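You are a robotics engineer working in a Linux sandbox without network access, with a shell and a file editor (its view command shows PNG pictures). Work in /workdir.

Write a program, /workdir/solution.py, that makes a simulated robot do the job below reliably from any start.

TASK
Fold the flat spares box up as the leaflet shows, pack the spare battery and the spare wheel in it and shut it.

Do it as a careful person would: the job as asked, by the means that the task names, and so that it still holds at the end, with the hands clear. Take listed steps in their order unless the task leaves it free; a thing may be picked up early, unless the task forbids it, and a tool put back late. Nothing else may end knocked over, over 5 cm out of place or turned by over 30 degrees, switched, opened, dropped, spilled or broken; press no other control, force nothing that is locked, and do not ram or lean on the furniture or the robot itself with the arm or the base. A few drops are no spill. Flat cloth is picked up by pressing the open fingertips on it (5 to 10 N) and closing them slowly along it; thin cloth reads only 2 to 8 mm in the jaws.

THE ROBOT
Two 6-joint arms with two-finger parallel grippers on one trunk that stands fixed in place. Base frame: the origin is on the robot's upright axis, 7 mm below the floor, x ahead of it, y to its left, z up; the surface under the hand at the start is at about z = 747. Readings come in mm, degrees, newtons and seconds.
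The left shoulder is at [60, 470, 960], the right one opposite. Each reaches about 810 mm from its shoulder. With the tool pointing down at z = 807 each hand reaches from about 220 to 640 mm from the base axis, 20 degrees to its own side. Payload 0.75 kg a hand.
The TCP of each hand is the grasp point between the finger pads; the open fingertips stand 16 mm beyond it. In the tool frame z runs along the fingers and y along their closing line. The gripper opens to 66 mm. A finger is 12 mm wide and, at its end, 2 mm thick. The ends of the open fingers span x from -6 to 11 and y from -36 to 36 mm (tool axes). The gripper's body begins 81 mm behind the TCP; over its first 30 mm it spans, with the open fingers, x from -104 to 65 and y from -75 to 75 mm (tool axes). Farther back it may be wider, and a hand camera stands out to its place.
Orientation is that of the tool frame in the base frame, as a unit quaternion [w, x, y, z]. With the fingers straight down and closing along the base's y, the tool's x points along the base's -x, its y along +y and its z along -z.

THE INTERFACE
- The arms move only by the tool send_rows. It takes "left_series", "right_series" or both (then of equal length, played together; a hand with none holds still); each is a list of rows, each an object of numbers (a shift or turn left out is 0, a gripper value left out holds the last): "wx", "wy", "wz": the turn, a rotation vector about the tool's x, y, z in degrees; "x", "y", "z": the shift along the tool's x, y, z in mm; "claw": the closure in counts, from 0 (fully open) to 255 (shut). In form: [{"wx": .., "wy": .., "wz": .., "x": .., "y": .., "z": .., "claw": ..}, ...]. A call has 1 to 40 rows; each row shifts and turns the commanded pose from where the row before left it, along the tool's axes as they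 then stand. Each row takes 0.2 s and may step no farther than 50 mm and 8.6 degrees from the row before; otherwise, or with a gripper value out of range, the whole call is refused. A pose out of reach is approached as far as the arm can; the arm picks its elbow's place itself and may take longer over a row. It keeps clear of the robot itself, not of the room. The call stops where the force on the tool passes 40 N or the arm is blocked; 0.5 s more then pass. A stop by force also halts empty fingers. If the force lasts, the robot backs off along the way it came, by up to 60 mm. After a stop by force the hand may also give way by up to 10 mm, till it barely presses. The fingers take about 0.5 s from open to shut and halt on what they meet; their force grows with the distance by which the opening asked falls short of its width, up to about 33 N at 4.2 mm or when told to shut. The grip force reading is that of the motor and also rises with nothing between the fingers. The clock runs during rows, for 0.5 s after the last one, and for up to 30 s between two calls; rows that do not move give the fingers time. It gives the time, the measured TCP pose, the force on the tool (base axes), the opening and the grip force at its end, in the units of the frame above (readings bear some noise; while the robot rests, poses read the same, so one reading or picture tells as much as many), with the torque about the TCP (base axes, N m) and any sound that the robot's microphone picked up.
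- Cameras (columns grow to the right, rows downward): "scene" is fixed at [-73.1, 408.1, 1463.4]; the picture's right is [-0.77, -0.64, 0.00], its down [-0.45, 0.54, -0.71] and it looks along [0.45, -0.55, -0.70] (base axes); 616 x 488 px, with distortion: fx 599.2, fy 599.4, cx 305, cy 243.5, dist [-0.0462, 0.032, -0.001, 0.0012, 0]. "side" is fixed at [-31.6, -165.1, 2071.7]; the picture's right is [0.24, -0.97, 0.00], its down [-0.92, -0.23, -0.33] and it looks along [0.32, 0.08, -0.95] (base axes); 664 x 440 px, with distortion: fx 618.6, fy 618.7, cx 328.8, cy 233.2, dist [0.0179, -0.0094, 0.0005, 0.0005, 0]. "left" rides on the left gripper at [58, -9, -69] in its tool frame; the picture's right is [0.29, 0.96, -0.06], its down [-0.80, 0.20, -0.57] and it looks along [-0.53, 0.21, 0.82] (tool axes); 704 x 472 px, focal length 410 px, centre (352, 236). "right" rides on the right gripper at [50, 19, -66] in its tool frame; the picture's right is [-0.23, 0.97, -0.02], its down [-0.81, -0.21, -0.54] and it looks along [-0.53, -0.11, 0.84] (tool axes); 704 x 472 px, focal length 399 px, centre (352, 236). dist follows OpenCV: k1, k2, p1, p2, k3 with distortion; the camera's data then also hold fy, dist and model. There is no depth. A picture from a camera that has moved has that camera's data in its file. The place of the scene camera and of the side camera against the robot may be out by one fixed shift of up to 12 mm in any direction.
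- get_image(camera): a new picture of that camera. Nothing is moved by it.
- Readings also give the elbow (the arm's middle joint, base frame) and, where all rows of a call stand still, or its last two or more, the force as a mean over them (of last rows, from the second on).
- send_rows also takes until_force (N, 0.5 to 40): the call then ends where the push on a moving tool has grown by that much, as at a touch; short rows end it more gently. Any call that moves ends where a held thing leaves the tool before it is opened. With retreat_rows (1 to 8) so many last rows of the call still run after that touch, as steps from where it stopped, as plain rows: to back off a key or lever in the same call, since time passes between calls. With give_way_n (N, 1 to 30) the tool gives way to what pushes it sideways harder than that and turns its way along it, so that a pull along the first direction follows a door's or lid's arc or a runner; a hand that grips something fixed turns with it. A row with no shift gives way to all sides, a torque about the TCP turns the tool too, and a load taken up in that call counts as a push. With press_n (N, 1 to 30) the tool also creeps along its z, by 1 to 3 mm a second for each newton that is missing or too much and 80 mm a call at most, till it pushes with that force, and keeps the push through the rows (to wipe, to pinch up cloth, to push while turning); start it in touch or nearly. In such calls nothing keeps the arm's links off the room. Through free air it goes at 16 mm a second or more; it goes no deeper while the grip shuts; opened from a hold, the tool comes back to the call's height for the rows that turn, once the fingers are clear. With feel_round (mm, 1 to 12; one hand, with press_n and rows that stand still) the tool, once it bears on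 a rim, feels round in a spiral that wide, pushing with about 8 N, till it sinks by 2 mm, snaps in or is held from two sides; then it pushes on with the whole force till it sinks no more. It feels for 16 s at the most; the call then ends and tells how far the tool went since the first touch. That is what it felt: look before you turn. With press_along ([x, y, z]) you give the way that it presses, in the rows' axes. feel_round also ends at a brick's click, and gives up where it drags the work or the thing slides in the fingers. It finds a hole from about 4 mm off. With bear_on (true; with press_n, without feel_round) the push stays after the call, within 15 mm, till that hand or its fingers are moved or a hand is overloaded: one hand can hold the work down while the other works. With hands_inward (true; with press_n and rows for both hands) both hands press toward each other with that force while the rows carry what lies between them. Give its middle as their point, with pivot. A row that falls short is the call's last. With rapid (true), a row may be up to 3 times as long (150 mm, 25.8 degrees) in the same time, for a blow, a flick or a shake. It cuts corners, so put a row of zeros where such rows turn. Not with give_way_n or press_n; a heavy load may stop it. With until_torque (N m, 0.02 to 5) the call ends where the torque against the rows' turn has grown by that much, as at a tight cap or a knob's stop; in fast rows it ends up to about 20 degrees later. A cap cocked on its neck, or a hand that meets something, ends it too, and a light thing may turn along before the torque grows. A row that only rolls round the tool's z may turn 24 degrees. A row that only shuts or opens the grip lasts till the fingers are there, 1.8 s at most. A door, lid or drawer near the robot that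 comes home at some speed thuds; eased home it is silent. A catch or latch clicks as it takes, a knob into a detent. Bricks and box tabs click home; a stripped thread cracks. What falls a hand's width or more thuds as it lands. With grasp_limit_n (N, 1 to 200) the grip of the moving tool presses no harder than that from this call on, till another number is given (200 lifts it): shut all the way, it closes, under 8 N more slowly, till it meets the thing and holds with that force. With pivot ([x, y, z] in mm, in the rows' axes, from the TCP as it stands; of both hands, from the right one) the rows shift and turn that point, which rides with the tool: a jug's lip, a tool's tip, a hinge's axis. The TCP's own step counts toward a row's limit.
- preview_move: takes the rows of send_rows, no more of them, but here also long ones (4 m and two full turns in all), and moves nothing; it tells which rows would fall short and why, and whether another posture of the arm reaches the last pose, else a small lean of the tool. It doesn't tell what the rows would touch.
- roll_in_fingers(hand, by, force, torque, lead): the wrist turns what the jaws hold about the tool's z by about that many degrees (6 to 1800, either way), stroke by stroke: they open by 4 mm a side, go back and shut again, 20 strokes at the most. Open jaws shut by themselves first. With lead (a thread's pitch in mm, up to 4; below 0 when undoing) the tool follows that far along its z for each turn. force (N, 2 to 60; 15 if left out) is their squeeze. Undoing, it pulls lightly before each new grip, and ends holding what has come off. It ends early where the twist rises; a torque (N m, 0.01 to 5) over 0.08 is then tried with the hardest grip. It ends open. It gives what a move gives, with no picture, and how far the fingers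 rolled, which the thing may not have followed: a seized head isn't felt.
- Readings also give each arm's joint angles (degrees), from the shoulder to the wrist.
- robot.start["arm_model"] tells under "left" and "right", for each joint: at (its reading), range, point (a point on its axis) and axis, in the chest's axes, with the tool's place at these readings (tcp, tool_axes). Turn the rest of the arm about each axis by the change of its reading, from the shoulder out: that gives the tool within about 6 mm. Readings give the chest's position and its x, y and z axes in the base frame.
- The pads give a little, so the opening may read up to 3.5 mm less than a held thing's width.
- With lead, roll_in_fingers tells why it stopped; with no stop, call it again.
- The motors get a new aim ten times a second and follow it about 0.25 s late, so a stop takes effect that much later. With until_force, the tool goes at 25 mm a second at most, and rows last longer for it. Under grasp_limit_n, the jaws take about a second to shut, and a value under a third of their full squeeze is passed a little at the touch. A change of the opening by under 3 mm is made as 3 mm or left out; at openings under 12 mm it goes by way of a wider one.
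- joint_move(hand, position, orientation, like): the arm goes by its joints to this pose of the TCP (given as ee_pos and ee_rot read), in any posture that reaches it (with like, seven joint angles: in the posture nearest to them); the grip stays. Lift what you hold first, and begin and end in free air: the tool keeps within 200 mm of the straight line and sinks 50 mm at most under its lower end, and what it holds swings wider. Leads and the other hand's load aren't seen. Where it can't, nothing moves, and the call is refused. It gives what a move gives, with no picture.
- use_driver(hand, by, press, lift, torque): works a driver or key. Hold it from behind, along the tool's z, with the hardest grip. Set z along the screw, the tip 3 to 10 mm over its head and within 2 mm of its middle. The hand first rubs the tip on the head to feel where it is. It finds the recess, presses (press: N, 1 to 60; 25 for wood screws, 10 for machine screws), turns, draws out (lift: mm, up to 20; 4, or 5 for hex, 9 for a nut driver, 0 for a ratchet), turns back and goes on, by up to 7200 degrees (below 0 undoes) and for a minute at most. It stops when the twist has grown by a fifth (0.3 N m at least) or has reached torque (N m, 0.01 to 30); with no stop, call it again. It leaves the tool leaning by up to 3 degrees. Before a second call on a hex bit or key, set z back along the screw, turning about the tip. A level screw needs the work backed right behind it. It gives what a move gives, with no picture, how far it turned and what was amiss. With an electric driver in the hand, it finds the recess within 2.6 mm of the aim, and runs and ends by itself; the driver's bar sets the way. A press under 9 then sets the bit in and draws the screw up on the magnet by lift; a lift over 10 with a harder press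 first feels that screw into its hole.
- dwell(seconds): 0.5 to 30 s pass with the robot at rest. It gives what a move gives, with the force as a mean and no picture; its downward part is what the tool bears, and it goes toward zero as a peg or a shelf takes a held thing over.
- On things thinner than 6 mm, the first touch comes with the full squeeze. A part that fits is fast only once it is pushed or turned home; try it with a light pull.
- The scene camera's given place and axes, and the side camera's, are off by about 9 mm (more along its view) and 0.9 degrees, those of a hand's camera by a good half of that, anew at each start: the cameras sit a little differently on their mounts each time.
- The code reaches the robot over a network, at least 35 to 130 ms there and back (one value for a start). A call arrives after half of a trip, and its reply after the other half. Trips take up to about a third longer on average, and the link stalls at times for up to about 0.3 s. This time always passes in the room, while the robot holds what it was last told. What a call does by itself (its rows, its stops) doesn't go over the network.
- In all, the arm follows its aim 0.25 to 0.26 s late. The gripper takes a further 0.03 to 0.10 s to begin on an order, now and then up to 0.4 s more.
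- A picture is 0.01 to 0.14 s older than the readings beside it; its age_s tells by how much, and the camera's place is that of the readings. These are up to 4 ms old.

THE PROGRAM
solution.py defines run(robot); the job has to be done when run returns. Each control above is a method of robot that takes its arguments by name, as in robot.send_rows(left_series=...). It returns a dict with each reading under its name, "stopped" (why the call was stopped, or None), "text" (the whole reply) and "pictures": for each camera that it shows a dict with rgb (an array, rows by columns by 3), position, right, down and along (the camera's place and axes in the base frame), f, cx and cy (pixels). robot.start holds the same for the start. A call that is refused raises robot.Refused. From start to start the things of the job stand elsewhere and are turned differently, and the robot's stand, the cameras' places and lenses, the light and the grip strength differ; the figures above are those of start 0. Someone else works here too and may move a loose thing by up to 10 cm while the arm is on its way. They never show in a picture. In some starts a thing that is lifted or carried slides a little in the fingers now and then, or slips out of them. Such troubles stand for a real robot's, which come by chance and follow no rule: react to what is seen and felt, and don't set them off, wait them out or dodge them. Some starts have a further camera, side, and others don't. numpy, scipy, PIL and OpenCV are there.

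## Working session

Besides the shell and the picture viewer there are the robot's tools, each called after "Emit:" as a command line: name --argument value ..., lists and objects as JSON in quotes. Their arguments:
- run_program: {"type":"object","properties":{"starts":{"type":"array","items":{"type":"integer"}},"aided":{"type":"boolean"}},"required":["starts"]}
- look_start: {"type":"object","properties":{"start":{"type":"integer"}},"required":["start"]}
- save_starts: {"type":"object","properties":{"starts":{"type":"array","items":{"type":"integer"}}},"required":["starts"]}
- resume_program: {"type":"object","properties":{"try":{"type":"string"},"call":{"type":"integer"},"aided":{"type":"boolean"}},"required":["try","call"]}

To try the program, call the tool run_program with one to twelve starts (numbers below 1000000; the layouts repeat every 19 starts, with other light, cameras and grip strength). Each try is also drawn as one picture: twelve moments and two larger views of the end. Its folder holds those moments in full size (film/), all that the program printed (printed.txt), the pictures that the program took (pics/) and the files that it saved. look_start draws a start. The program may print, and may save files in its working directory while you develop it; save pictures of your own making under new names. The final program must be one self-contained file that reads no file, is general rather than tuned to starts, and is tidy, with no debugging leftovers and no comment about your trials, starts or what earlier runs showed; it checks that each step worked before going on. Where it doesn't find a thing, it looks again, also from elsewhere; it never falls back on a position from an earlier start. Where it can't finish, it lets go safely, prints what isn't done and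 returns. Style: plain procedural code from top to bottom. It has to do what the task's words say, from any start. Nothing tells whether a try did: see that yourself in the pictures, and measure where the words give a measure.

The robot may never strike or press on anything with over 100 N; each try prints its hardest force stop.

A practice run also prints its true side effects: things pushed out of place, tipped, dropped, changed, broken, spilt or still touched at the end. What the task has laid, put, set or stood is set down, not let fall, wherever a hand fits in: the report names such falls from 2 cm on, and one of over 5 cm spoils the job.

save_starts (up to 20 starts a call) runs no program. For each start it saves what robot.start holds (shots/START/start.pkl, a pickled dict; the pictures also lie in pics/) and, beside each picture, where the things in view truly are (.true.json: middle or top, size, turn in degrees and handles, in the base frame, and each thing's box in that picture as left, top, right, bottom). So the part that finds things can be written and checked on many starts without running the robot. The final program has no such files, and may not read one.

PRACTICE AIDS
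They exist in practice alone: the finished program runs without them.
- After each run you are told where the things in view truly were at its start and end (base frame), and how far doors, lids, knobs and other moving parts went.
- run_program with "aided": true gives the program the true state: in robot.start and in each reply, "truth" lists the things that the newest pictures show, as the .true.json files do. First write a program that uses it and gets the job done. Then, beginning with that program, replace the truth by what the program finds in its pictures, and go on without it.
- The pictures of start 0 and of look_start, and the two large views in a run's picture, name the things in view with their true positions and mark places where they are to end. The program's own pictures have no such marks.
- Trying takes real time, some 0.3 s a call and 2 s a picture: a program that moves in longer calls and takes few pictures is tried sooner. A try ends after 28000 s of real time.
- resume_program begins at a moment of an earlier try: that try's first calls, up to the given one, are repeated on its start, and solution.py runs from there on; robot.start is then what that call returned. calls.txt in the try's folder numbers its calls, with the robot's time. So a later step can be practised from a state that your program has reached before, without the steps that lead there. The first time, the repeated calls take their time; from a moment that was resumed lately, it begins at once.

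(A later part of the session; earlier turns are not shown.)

```bash
cd /workdir && ls && ls src && cat build.py lib.py && cat src/kin.py src/model.py
```

```text
build.py
cams0.pkl
cams1.pkl
fit0.py
fit1.py
fit2.py
fit3.py
fit4.py
fit5.py
fit6.py
geo0.py
lib.py
m.png
mkmark.py
mont.py
mv.py
pics
plat.py
reach1.py
runs
shots
solution.py
src
start0
summ.py
top.py
truthgeo.pkl
cal.py
dev.py
exp1.py
exp10.py
exp11.py
exp12.py
exp13.py
exp14.py
exp15.py
exp16.py
exp17.py
exp18.py
exp19.py
exp2.py
exp20.py
exp21.py
exp22.py
exp23.py
exp24.py
exp25.py
exp26.py
exp27.py
exp28.py
exp29.py
exp3.py
exp4.py
exp5.py
exp6.py
exp7.py
exp8.py
exp9.py
kin.py
model.py
motion.py
prim.py
vision.py
work.py
import sys,base64,zlib,pickle,os
# build.py expfile [markfile]
parts=['kin','model','motion','vision']+[p for p in('work',) if os.path.exists(f'src/{p}.py')]+['dev','cal','prim',sys.argv[1]]
s=''.join(open(f'src/{p}.py').read() for p in parts)
r=None
if len(sys.argv)>2:
    b=open(sys.argv[2],'rb').read(); r=base64.b64encode(zlib.compress(b)).decode(); print('resume at call',pickle.loads(b)[0])
open('solution.py','w').write(s+f'\nRESUME={r!r}\nFROM={(sys.argv[2].split("mark_")[1][:-4] if r else None)!r}\n')
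import pickle,numpy as np,cv2,sys,glob,json
exec(''.join(open(f'/workdir/src/{p}.py').read() for p in ['kin','model','motion','vision','work']))
np.set_printoptions(suppress=True,linewidth=200,precision=1)
import re

import numpy as np
import cv2
from scipy.spatial.transform import Rotation

HANDS = ("left", "right")
MIRROR = {"left": -1.0, "right": 1.0}
SHOULDER = {"left": np.array([60.0, 470.0, 960.0]), "right": np.array([60.0, -470.0, 960.0])}
UPPER_ARM = np.array([59.55, 0.0, 300.0])
FOREARM = 300.0
WRIST_TO_TCP = 199.8
JOINT_LOW = np.array([-175.0, -30.0, 27.0, -175.0, -105.0, -175.0])
JOINT_HIGH = np.array([175.0, 70.0, 178.0, 175.0, 126.0, 175.0])
EX, EY, EZ = np.eye(3)
DOWN = np.diag([-1.0, 1.0, -1.0])


def vec(*values):
    return np.array(values, float)


def sin(degrees):
    return np.sin(np.radians(degrees))


def cos(degrees):
    return np.cos(np.radians(degrees))


def unit(v):
    return v / np.linalg.norm(v)


def turn(rotvec):
    """Rotation matrix of a rotation vector in degrees."""
    return cv2.Rodrigues(np.radians(np.asarray(rotvec, float)))[0]


def turn_vector(R):
    return Rotation.from_matrix(R).as_rotvec(degrees=True)


def rx(a):
    return turn(EX * a)


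def ry(a):
    return turn(EY * a)


def rz(a):
    return turn(EZ * a)


def pose(R=np.eye(3), p=(0.0, 0.0, 0.0)):
    T = np.eye(4)
    T[:3, :3] = R
    T[:3, 3] = p
    return T


def inv(T):
    return pose(T[:3, :3].T, -T[:3, :3].T @ T[:3, 3])


def apply(T, points):
    return np.asarray(points, float) @ T[:3, :3].T + T[:3, 3]


def about(point, rotvec):
    """The motion that turns about an axis through a point."""
    R = turn(rotvec)
    return pose(R, point - R @ point)


def arm_chain(hand, q):
    """Tool pose, joint axes and points on them for six joint angles."""
    s = MIRROR[hand]
    R1 = rz(s * q[0])
    elbow = SHOULDER[hand] + R1 @ ry(q[1]) @ UPPER_ARM
    R3 = R1 @ ry(q[1] + q[2])
    wrist = elbow + FOREARM * R3[:, 2]
    R5 = R3 @ rz(s * q[3]) @ ry(q[4])
    R6 = R5 @ rz(s * q[5])
    axes = np.array([s * EZ, R1[:, 1], R1[:, 1], s * R3[:, 2], R5[:, 1], s * R5[:, 2]])
    points = np.array([SHOULDER[hand], SHOULDER[hand], elbow, wrist, wrist, wrist])
    return pose(R6, wrist + WRIST_TO_TCP * R6[:, 2]), axes, points


def joints_for(hand, T):
    """Elbow-up joint angles for a tool pose, or None if it is too far."""
    s = MIRROR[hand]
    w = T[:3, 3] - WRIST_TO_TCP * T[:3, 2] - SHOULDER[hand]
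    reach, upper = np.linalg.norm(w), np.linalg.norm(UPPER_ARM)
    if reach >= upper + FOREARM:
        return None
    azimuth = np.degrees(np.arctan2(w[1], w[0]))
    slope = np.degrees(np.arctan2(np.hypot(w[0], w[1]), w[2]))
    a = np.degrees(np.arccos((upper ** 2 + reach ** 2 - FOREARM ** 2) / (2 * upper * reach)))
    b = np.degrees(np.arccos((FOREARM ** 2 + reach ** 2 - upper ** 2) / (2 * FOREARM * reach)))
    shoulder = slope - a - np.degrees(np.arctan2(UPPER_ARM[0], UPPER_ARM[2]))
    W = (rz(azimuth) @ ry(slope + b)).T @ T[:3, :3]
    roll, bend, spin = np.degrees([np.arctan2(W[1, 2], W[0, 2]), np.arccos(np.clip(W[2, 2], -1, 1)),
                                   np.arctan2(W[2, 1], -W[2, 0])])
    return vec(s * azimuth, shoulder, slope + b - shoulder, s * roll, bend, s * spin)


def reachable(hand, T, margin=3.0):
    q = joints_for(hand, T)
    return q is not None and bool(np.all(q > JOINT_LOW + margin) and np.all(q < JOINT_HIGH - margin))


def read_pose(reply, hand):
    w, x, y, z = reply[hand + "_ee_rot"]
    return pose(Rotation.from_quat([x, y, z, w]).as_matrix(), reply[hand + "_ee_pos"])


# ---------------------------------------------------------------- the box and the fingers
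# Box frame: origin under the middle of the floor panel, y toward the front wall, z up.

CARD = 3.0


def both_sides(half):
    return half + [(-x, y) for x, y in reversed(half)]


def make_panels():
    """name -> (parent, point on the crease, way that the flat panel points, outline)."""
    panels = {
        "floor": (None, (0, 0), EY, both_sides([(91.5, 96.6), (91.5, -96.6)])),
        "front": ("floor", (0, 96.6), EY, both_sides([(93, 144.6), (93, 101), (91.3, 96.6)])),
        "rim": ("front", (0, 144.6), EY, both_sides([(88.7, 151.3), (88.7, 144.6)])),
        "inner": ("rim", (0, 151.3), EY, both_sides(
            [(32.8, 197.4), (34.8, 200.4), (65.9, 200.4), (67.9, 197.4), (85.8, 197.4), (88.7, 151.3)])),
        "back": ("floor", (0, -96.6), -EY, both_sides([(91.5, -96.6), (91.5, -144.8)])),
        "lid": ("back", (0, -144.8), -EY, both_sides([(87.3, -144.8), (87.3, -328)])),
        "flap": ("lid", (0, -328), -EY, both_sides([(82.3, -328), (70.4, -367.4)])),
    }
    for side, s in (("near", -1), ("far", 1)):
        for name, parent, (x, y), out, outline in (
                ("side", "floor", (91.5, 0), s * EX, [(91.5, 93), (139.5, 93), (139.5, -93), (91.5, -93)]),
                ("front ear", side + " side", (116, 93), EY,
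                 [(94.7, 93), (94.7, 153), (127.6, 153), (137.6, 133), (137.6, 93)]),
                ("back ear", side + " side", (116, -93), -EY,
                 [(137.6, -93), (137.6, -128.3), (127.6, -148.6), (94.7, -148.6), (94.7, -93)]),
                ("wing", "lid", (87.3, -236), s * EX,
                 [(87.3, -150.3), (94.4, -152), (102.2, -157), (109.6, -164.7), (118, -177.1), (126.9, -194.6),
                  (126.9, -305.6), (87.3, -321.2)])):
            panels[side + " " + name] = (parent, (s * x, y), out, [(s * u, v) for u, v in outline][::s])
    return {name: (parent, vec(*point, CARD / 2), out, np.array(outline, float))
            for name, (parent, point, out, outline) in panels.items()}


PANELS = make_panels()
CREASES = list(PANELS)[1:]
SLOTS = [np.array([(s * 32.1, 87.8), (s * 68.6, 87.8), (s * 68.6, 92.3), (s * 32.1, 92.3)][::s]) for s in (1, -1)]


def inside(outline, points):
    a, b = outline, np.roll(outline, -1, 0)
    x, y = points[:, :1], points[:, 1:2]
    crossing = a[:, 0] + (y - a[:, 1]) * (b[:, 0] - a[:, 0]) / (b[:, 1] - a[:, 1] + 1e-9)
    return (((a[:, 1] > y) != (b[:, 1] > y)) & (x < crossing)).sum(1) % 2 == 1


def make_edge_points():
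    """Points along all outlines: panel number, place, outward normal, and whether the card is cut there."""
    rows = []
    for number, outline in [*enumerate(p[3] for p in PANELS.values()), (0, SLOTS[0]), (0, SLOTS[1])]:
        for a, b in zip(outline, np.roll(outline, -1, 0)):
            count = int(np.linalg.norm(b - a) / 4)
            along = unit(b - a)
            rows += [(number, *(a + (b - a) * (k + 0.5) / count), 0, -along[1], along[0], 0) for k in range(count)]
    rows = np.array(rows)
    beyond = rows[:, 1:3] + 0.8 * rows[:, 4:6]
    joined = np.any([inside(p[3], beyond) & (rows[:, 0] != k) for k, p in enumerate(PANELS.values())], axis=0)
    return rows[:, 0].astype(int), rows[:, 1:4], rows[:, 4:7], ~joined


EDGE_PANEL, EDGE_POINT, EDGE_NORMAL, EDGE_CUT = make_edge_points()

TIP = vec(3.4, 0.0, 16.2)
FINGER = np.array([(-1.6, 0, 16.2), (8.4, 0, 16.2), (-1.6, 1.5, 16.2), (8.4, 1.5, 16.2),
                   (-16.6, 4.2, -25), (15.3, 4.2, -25), (-16.6, 20.1, -25), (16.4, 20.1, -25)])
OPEN = 66.0


def panel_poses(box, angles):
    """For each panel, the map from its place in the flat blank to the room."""
    poses = {"floor": box}
    for name, angle in zip(CREASES, angles):
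        parent, point, out, _ = PANELS[name]
        poses[name] = poses[parent] @ about(point, vec(out[1], -out[0], 0) * angle)
    return poses


# ---------------------------------------------------------------- what is known
# One Gaussian estimate holds the box, its creases, and the errors of the joints and the cameras.

def make_layout():
    spreads = {"box": [100, 100, 12, 30], "tilt": [0.01] * 3, "shake": [0.1] * 3 + [0.4] * 3}
    spreads.update({name: [0.01] for name in CREASES})
    for hand in HANDS:
        spreads[hand + " joints"] = [1.0, 0.6, 0.6, 2.5, 1.5, 3.0]
        spreads[hand] = [0.5] * 3 + [6.0] * 3
    for camera in ("scene", "side"):
        spreads[camera] = [1.0] * 3 + [12.0] * 3
    ends = np.cumsum([len(s) for s in spreads.values()])
    places = {name: np.arange(end - len(s), end) for (name, s), end in zip(spreads.items(), ends)}
    return places, np.concatenate(list(spreads.values()))


AT, SPREAD = make_layout()
AT_CREASES = np.concatenate([AT[name] for name in CREASES])
state = {}


def box_pose(x=None):
    x = state["x"] if x is None else x
    px, py, pz, yaw = x[AT["box"]]
    roll, pitch, lift = x[AT["tilt"]]
    return pose(rz(yaw) @ turn((roll, pitch, 0)), (px, py, pz + lift))


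def panels_now(x=None):
    x = state["x"] if x is None else x
    return panel_poses(box_pose(x), x[AT_CREASES])


def angle(name):
    return float(state["x"][AT[name][0]])


def table_z():
    return state["x"][AT["box"][2]]


def loosen(name, spread):
    """Note that a part of the estimate may have changed by about so much."""
    state["P"][AT[name], AT[name]] += np.square(spread)


def expect(name, value, spread):
    state["x"][AT[name]] = value
    loosen(name, spread)


def true_tool(hand, read, joints, x):
    """Where the tool is, given where it is read."""
    return arm_chain(hand, joints + x[AT[hand + " joints"]])[0] @ inv(arm_chain(hand, joints)[0]) @ read


def read_joints(hand):
    return np.delete(state["reply"][hand + "_joint angles"], 2)


def tool_now(hand):
    return true_tool(hand, read_pose(state["reply"], hand), read_joints(hand), state["x"])


def gap_now(hand):
    return state["reply"][hand + "_finger_gap"]
```

```bash
cd /workdir && cat src/motion.py src/vision.py
```

```text
# ---------------------------------------------------------------- moving
# The joints stick and sag, so each aim is set beyond the wanted angle by the joint's dead band.

GIVE = vec(0.35, 0.22, 0.25, 0.5, 0.45, 0.5)


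def gravity_load(hand, q):
    T, axes, points = arm_chain(hand, q)
    masses = ((1, 0.3 * points[1] + 0.7 * points[2]), (2, 0.45 * points[2] + 0.55 * points[3]),
              (5, apply(T, (-8, 0, -110))))
    return sum(0.00785 * (np.cross(p - points, -EZ) * axes).sum(1) * (np.arange(6) <= link) for link, p in masses)


def between(T0, T1, t, point=TIP):
    """The pose a part t of the way, with a point of the tool going straight."""
    R = T0[:3, :3] @ turn(turn_vector(T0[:3, :3].T @ T1[:3, :3]) * t)
    return pose(R, apply(T0, point) * (1 - t) + apply(T1, point) * t - R @ point)


def line(T0, T1, step):
    swing = np.linalg.norm(turn_vector(T0[:3, :3].T @ T1[:3, :3]))
    length = np.linalg.norm(apply(T1, TIP) - apply(T0, TIP))
    count = int(max(1, np.ceil(length / step), np.ceil(swing / min(6.0, step * 0.7))))
    return [between(T0, T1, (k + 1) / count) for k in range(count)]


def aim_for(hand, q, push):
    arm = state[hand]
    T, axes, points = arm_chain(hand, q)
    load = gravity_load(hand, q)
    give = GIVE * (np.cross(apply(T, TIP) - points, push) * axes).sum(1) / 1000
    band = vec(0.14, 0.42, 0.28, 0.08, 0.16, 0.16) + vec(0, 0.09, 0.04, 0, 0, 0) * np.abs(load)
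    band[:3] += arm["trim"][:3]
    return arm_chain(hand, q - state["x"][AT[hand + " joints"]] - (0.15 + arm["trim"][3]) * load + band * arm["way"] + give)[0]


def plan_for(hand, path, gap=None, push=(0, 0, 0), from_reading=False):
    """The aims and gaps that take a hand through true poses. gap and push (N) are one value or one for each pose."""
    arm = state[hand]
    gaps = np.broadcast_to(arm["gap"] if gap is None else gap, len(path))
    at = joints_for(hand, tool_now(hand) if from_reading else arm["want"])
    plan = []
    for T, g, force in zip(path, gaps, np.broadcast_to(push, (len(path), 3))):
        q = joints_for(hand, T)
        if q is None or at is None:
            raise RuntimeError("the %s hand cannot reach its work" % hand)
        moves = np.abs(q - at) > 0.04
        arm["way"] = np.where(moves, np.sign(q - at), arm["way"])
        at = np.where(moves, q, at)
        plan.append((shifted(aim_for(hand, q, force), arm["lead"]), float(g)))
    arm["want"], arm["gap"] = path[-1], plan[-1][1]
    return plan


def in_short_steps(start, plan):
    steps = []
    for aim, gap in plan:
        step = inv(start) @ aim
        count = int(max(np.linalg.norm(step[:3, 3]) / 48, np.linalg.norm(turn_vector(step[:3, :3])) / 8.4)) + 1
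        steps += [(between(start, aim, (k + 1) / count, np.zeros(3)), gap) for k in range(count)]
        start = aim
    return steps


def row_to(hand, aim, gap):
    step = inv(state[hand]["aim"]) @ aim
    state[hand]["aim"] = aim
    values = [*step[:3, 3], *turn_vector(step[:3, :3]), np.clip(255 * (1 - gap / OPEN), 0, 255)]
    return dict(zip(("x", "y", "z", "wx", "wy", "wz", "claw"), map(float, values)))


def take_aim_as_read(hand):
    state[hand]["aim"] = read_pose(state["reply"], hand)
    state[hand]["doubt"] += np.diag([8.0] * 3 + [1.0] * 3 + [0.0] * 4) ** 2


def play(plans, carrying=False, **options):
    """Move one or both hands. Card that leaves the fingers is no fault unless a thing is being carried."""
    while any(plans.values()):
        plans = {hand: in_short_steps(state[hand]["aim"], plan) for hand, plan in plans.items() if plan}
        count = min(40, max(map(len, plans.values())))
        rows = {hand + "_series": [row_to(hand, *plan[min(k, len(plan) - 1)]) for k in range(count)]
                for hand, plan in plans.items()}
        reply = state["reply"] = state["robot"].send_rows(**rows, **options)
        let_slip = re.search(r"stopped in row (\d+).*held thing left", reply["text"])
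        if let_slip and not carrying:
            for hand in HANDS:
                plans[hand] = plans.get(hand, [])[int(let_slip[1]) - 1:] or [(state[hand]["aim"], state[hand]["gap"])]
                take_aim_as_read(hand)
            continue
        astray = [hand for hand in HANDS if reply["stopped"] or hand + " hand out of reach" in reply["text"]]
        for hand in astray:
            take_aim_as_read(hand)
            state[hand].update(want=tool_now(hand), lead=np.zeros(3))
        if astray:
            raise RuntimeError(reply["stopped"] or "the %s hand fell short" % astray[0])
        plans = {hand: plan[count:] for hand, plan in plans.items()}


def follow(hand, path, gap=None, push=(0, 0, 0), from_reading=False, **options):
    play({hand: plan_for(hand, path, gap, push, from_reading)}, **options)


def path_through(hand, poses, step):
    path = [state[hand]["want"]]
    for T in poses:
        path += line(path[-1], T, step)
    return path[1:]


def move(hand, *poses, step=30.0, gap=None, **options):
    return follow(hand, path_through(hand, poses, step), gap, **options)


def travel(hand, goal, gap=None):
    """Go straight to a pose through free air, turning the way that the joints allow."""
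    start = state[hand]["want"]
    q0, q1 = joints_for(hand, start), joints_for(hand, goal)
    if q0 is None or q1 is None:
        raise RuntimeError("the %s hand cannot reach its work" % hand)
    stops = [tool_at(apply(between(start, goal, t), TIP), arm_chain(hand, q0 + (q1 - q0) * t)[0][:3, :3]) for t in (0.33, 0.67)]
    return move(hand, *stops, goal, gap=gap)


def miss(hand):
    return apply(tool_now(hand), TIP) - apply(state[hand]["want"], TIP)


def learn(hand):
    """From where the hand came to rest in free air, correct what is known of its command, dead bands and sag."""
    arm, T = state[hand], tool_now(hand)
    q = joints_for(hand, arm["want"])
    _, axes, points = arm_chain(hand, q)
    J = np.vstack([np.radians(np.cross(axes, T[:3, 3] - points)).T, axes.T])
    error = np.r_[T[:3, 3] - arm["want"][:3, 3], turn_vector(T[:3, :3] @ arm["want"][:3, :3].T)]
    H = np.c_[np.eye(6), -(J * arm["way"])[:, :3], J @ gravity_load(hand, q)]
    P = arm["doubt"] + np.diag([0.5] * 3 + [0.05] * 3 + [0.005, 0.02, 0.01, 0.002]) ** 2
    gain = P @ H.T @ np.linalg.inv(H @ P @ H.T + np.diag([0.7] * 3 + [0.2] * 3) ** 2)
    change = gain @ error
    arm["doubt"] = P - gain @ H @ P
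    arm["aim"] = pose(turn(change[3:6]) @ arm["aim"][:3, :3], arm["aim"][:3, 3] + change[:3])
    arm["trim"] = np.clip(arm["trim"] + change[6:], [-0.1, -0.4, -0.3, -0.06], [0.15, 0.4, 0.3, 0.06])


def settle(hand, tolerance=1.0):
    """In free air, bring the hand closer to where it is wanted."""
    for _ in range(4):
        learn(hand)
        if np.abs(miss(hand)).max() < tolerance:
            break
        follow(hand, [state[hand]["want"]] * 2, from_reading=True)


def tool_at(point, R, tool_point=TIP):
    return pose(R, point - R @ tool_point)


def shifted(T, shift):
    return pose(p=shift) @ T


def rest_pose(hand):
    return pose(DOWN, (340, -MIRROR[hand] * 420, 1040))


def begin(robot):
    start = robot.start
    state.update(robot=robot, reply=start, x=np.zeros(len(SPREAD)), P=np.diag(SPREAD ** 2),
                 fixed=[name for name in ("scene", "side") if name in start["pictures"]])
    state["x"][AT["box"][2]] = 742.0
    for hand in HANDS:
        T = read_pose(start, hand)
        state[hand] = dict(aim=pose(DOWN, T[:3, 3] + 6.5 * EZ), want=T, way=np.zeros(6), trim=np.zeros(4), lead=np.zeros(3), gap=OPEN,
                           doubt=np.diag([2.0] * 3 + [0.2] * 3 + [0.03, 0.15, 0.08, 0.02]) ** 2,
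                           mount=inv(T) @ given_camera(start["pictures"][hand]))


# ---------------------------------------------------------------- seeing

def given_camera(picture):
    u, _, v = np.linalg.svd(np.array([picture["right"], picture["down"], picture["along"]], float).T)
    return pose(u @ v, picture["position"])


def camera_mount(view, x):
    error = x[AT[view["name"]]]
    return pose(turn(error[:3]), error[3:]) @ view["mount"]


def camera_pose(view, x):
    name, shake = view["name"], x[AT["shake"]]
    if name not in HANDS:
        error = x[AT[name]]
        return view["given"] @ pose(turn(error[:3]), error[3:])
    tool = true_tool(name, view["given"] @ inv(view["mount"]), view["joints"], x)
    return tool @ pose(turn(shake[:3]), shake[3:]) @ camera_mount(view, x)


def project(view, camera, points):
    p = (points - camera[:3, 3]) @ camera[:3, :3]
    depth = np.maximum(p[..., 2], 1.0)
    u, v = p[..., 0] / depth, p[..., 1] / depth
    if "dist" in view:
        k1, k2, p1, p2, k3 = view["dist"]
        r2 = np.minimum(u * u + v * v, 1.0)
        radial = 1 + r2 * (k1 + r2 * (k2 + r2 * k3))
        u, v = (u * radial + 2 * p1 * u * v + p2 * (r2 + 2 * u * u),
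                v * radial + p1 * (r2 + 2 * v * v) + 2 * p2 * u * v)
    return np.stack([u * view["f"] + view["cx"] - 0.5, v * view.get("fy", view["f"]) + view["cy"] - 0.5], -1)


def sample(image, pixels):
    """The image at pixels given as a grid; 0 outside the picture."""
    return cv2.remap(image, np.clip(pixels, -9, 9999).astype(np.float32), None, cv2.INTER_LINEAR)


def finger_corners(gap, side, length=1.0):
    corners = np.vstack([FINGER[:4], FINGER[:4] + (FINGER[4:] - FINGER[:4]) * length])
    return (corners + EY * gap / 2) * (1, side, 1)


def table_grid(step):
    return np.stack(np.meshgrid(np.arange(40, 800, step), np.arange(-800, 600, step), [table_z()],
                                indexing="ij"), -1)[:, :, 0]


def prepare(name, picture):
    """A picture with its colours set against the table's white and a mask of what the fingers leave free."""
    view = dict(picture, name=name, given=given_camera(picture))
    rgb = cv2.GaussianBlur(picture["rgb"].astype(np.float32), (0, 0), 0.7)
    free = np.zeros(rgb.shape[:2], np.uint8)
    free[4:-4, 4:-4] = 1
    if name in HANDS:
        view.update(mount=state[name]["mount"], joints=read_joints(name), gap=gap_now(name))
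        for side in (-1, 1):
            outline = project(view, camera_mount(view, state["x"]), finger_corners(view["gap"], side, 1.9))
            cv2.fillConvexPoly(free, cv2.convexHull(outline.astype(np.int32)), 0)
        free = cv2.erode(free, np.ones((9, 9)))
    view["free"] = free.astype(np.float32)
    pixels = project(view, camera_pose(view, state["x"]), table_grid(6))
    colours = sample(rgb, pixels)[sample(view["free"], pixels) > 0.99]
    if len(colours) < 50:
        colours = rgb[free > 0]
    light = colours[colours.sum(1) > 0.5 * np.percentile(colours.sum(1), 90)]
    white = np.median(light[light[:, 2] >= np.percentile(light[:, 2], 93)], axis=0)
    view["colour"] = rgb / np.maximum(white, 1)
    red, green, blue = np.moveaxis(view["colour"], 2, 0)
    view["yellow"] = (red + green) / 2 - blue
    view["light"] = view["colour"].max(2)
    tan = view["yellow"] / (view["light"] + 0.05)
    lit = (view["light"] > 0.3) * view["free"]
    view["card"] = np.clip((tan - 0.17) / 0.07, -1, 1) * lit * (green > 0.55 * red)
    return view


def take(name):
    return prepare(name, state["robot"].get_image(camera=name)["pictures"][name])


def strongest_step(image, pixels, normals, reach):
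    """Along each normal, where the image falls most steeply, and by how much."""
    offsets = np.arange(-reach - 1, reach + 1.1, 0.5)
    profile = sample(image, pixels[:, None] + normals[:, None] * offsets[:, None])
    fall = profile[:, :-2] - profile[:, 2:]
    best = fall.argmax(1)
    k, rows = np.clip(best, 1, fall.shape[1] - 2), np.arange(len(fall))
    a, b, c = fall[rows, k - 1], fall[rows, k], fall[rows, k + 1]
    shift = offsets[k + 1] + 0.25 * np.clip((c - a) / (2 * b - a - c + 1e-6), -1, 1)
    return pixels + normals * shift[:, None], b * (best == k)


def improve(x, residuals, places, scale, noise):
    """A robust Gauss-Newton step on the residuals and the present estimate; gives the new mean and covariance."""
    r = residuals(x)
    J = np.zeros((len(r), len(x)))
    for k in places:
        nudged = x.copy()
        nudged[k] += 0.02
        J[:, k] = (residuals(nudged) - r) / 0.02
    known = np.linalg.inv(state["P"])
    step = np.zeros(len(x))
    for _ in range(6):
        weights = 1 / (1 + ((r + J @ step) / scale) ** 2) / noise ** 2
        H = known + J.T @ (J * weights[:, None])
        step = -np.linalg.solve(H, known @ (x - state["x"]) + J.T @ (weights * r))
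    return x + step, np.linalg.inv(H)


def fit_fingers(view):
    """Find how the hand camera sits from the outline of the fingertips."""
    x, places = state["x"].copy(), AT[view["name"]]
    dark = -np.log(view["light"] + 0.3)
    points, ahead = [], []
    for side in (-1, 1):
        corners = finger_corners(view["gap"], side)
        outline = project(view, camera_mount(view, x), corners).astype(np.float32)
        hull = cv2.convexHull(outline, returnPoints=False).ravel()
        for a, b in zip(hull, np.roll(hull, -1)):
            count = 0 if min(a, b) > 3 else int(min(20, np.linalg.norm(outline[a] - outline[b]) / 4))
            points += [corners[a] + (corners[b] - corners[a]) * (k + 0.5) / count for k in range(count)]
            ahead += [unit(corners[b] - corners[a])] * count
    points, ahead = np.array(points), np.array(ahead)
    mount = camera_mount(view, x)
    along = project(view, mount, points + ahead) - project(view, mount, points)
    normals = along[:, ::-1] * (1, -1) / np.linalg.norm(along, axis=1)[:, None]
    spread = min(4.0, np.sqrt(np.diag(state["P"])[places[3:]]).max())
    shifts = np.stack(np.meshgrid(*[np.linspace(-3.5, 3.5, 21) * spread] * 3), -1).reshape(-1, 3)
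    pixels = project(view, mount, points - shifts[:, None])
    limit = np.array(dark.shape[::-1]) - 1
    contrast = sample(dark, np.clip(pixels - 5 * normals, 0, limit)) - sample(dark, np.clip(pixels + 5 * normals, 0, limit))
    x[places[3:]] += shifts[np.minimum(contrast, 0.3).sum(1).argmax()]
    for reach in (10, 6, 3, 3):
        found, strength = strongest_step(dark, project(view, camera_mount(view, x), points), normals, reach)
        good = (strength > 0.04) & np.all((found > 3) & (found < limit - 3), axis=1)

        def residuals(y):
            return ((project(view, camera_mount(view, y), points) - found) * normals).sum(1)[good]

        x, P = improve(x, residuals, places, reach / 4, 2.0)
    quality = np.sum(np.abs(residuals(x)) < 1.2) / len(points)
    if quality > 0.6:
        state.update(x=x, P=P)
    return quality


def edge_points(x, chosen, heights):
    T = np.array(list(panels_now(x).values()))[EDGE_PANEL[chosen]]
    points = np.einsum("nij,nj->ni", T[:, :3, :3], EDGE_POINT[chosen] + np.outer(heights, EZ)) + T[:, :3, 3]
    return points, np.einsum("nij,nj->ni", T[:, :3, :3], EDGE_NORMAL[chosen]), T[:, :3, 2]


def picture_normals(view, camera, points, outward, up):
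    pixels = project(view, camera, points)
    along = project(view, camera, points + np.cross(outward, up)) - pixels
    normals = along[:, ::-1] * (1, -1) / (np.linalg.norm(along, axis=1)[:, None] + 1e-9)
    side = ((project(view, camera, points + outward) - pixels) * normals).sum(1)
    return pixels, normals * np.sign(side)[:, None]


def find_blank(views):
    """Search the whole table for the outline of the flat blank; gives how well it matches."""
    step = 5
    grid = table_grid(step)
    seen = sum(sample(v["card"], project(v, camera_pose(v, state["x"]), grid)) for v in views)
    seen = cv2.copyMakeBorder(np.clip(seen, -1, 1), 85, 85, 85, 85, cv2.BORDER_CONSTANT)
    best = (-np.inf,)
    for yaw in range(-180, 180, 3):
        shape = np.zeros((171, 171), np.float32)
        for _, _, _, outline in PANELS.values():
            corners = outline @ rz(yaw)[:2, :2].T / step + 85
            cv2.fillPoly(shape, [np.round(corners[:, ::-1]).astype(np.int32)], 1)
        match = cv2.matchTemplate(seen, 2 * shape - cv2.dilate(shape, np.ones((11, 11))), cv2.TM_CCORR)
        cell = np.unravel_index(match.argmax(), match.shape)
        best = max(best, (match.max() / shape.sum(), *grid[cell], yaw))
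    expect("box", best[1:], [30, 30, 0, 8])
    return best[0]


def fit_flat(view, shift, swing):
    x = state["x"].copy()
    camera = camera_pose(view, x)
    chosen = np.flatnonzero(EDGE_CUT)
    heights = np.full(len(chosen), CARD)
    points, outward, up = edge_points(x, chosen[::2], heights[::2])
    shifts = np.stack(np.meshgrid(*[np.arange(-shift, shift + 1, 3.0)] * 2, [0.0]), -1).reshape(-1, 1, 3)
    best = (-np.inf,)
    for yaw in np.arange(-swing, swing + 0.1, 1.5):
        T = about(box_pose(x)[:3, 3], EZ * yaw)
        on, off = (sample(view["card"], project(view, camera, apply(T, points + d * outward) + shifts)) for d in (-5, 5))
        score = np.minimum(on, -off).clip(0).sum(1) + np.minimum(on, 0).sum(1)
        best = max(best, (score.max(), *shifts[score.argmax(), 0], yaw))
    x[AT["box"]] += best[1:]
    name = view["name"]
    places = np.concatenate([AT[n] for n in ["box", name] + ([name + " joints", "shake"] if name in HANDS else [])])
    for reach in (12, 8, 5, 3, 2) if name in HANDS else (5, 3, 2):
        pixels, normals = picture_normals(view, camera_pose(view, x), *edge_points(x, chosen, heights))
        found, strength = strongest_step(view["yellow"], pixels, normals, reach)
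        shown = sample(view["free"], pixels[None])[0] > 0.99
        good = shown & (strength > 0.03)

        def residuals(y):
            pixels = project(view, camera_pose(view, y), edge_points(y, chosen[good], heights[good])[0])
            return ((pixels - found[good]) * normals[good]).sum(1)

        x, P = improve(x, residuals, places, reach / 4, 1.0)
    hits = np.sum(np.abs(residuals(x)) < 0.8)
    print("fit", name, hits, shown.sum(), np.round(best[1:], 1), x[AT["box"]].round(1), x[AT["shake"]].round(2))
    if hits > max(40, 0.3 * shown.sum()):
        shake = AT["shake"]
        x[shake], P[shake], P[:, shake] = 0, 0, 0
        P[shake, shake] = SPREAD[shake] ** 2
        state.update(x=x, P=P)
        return True
    return False
```

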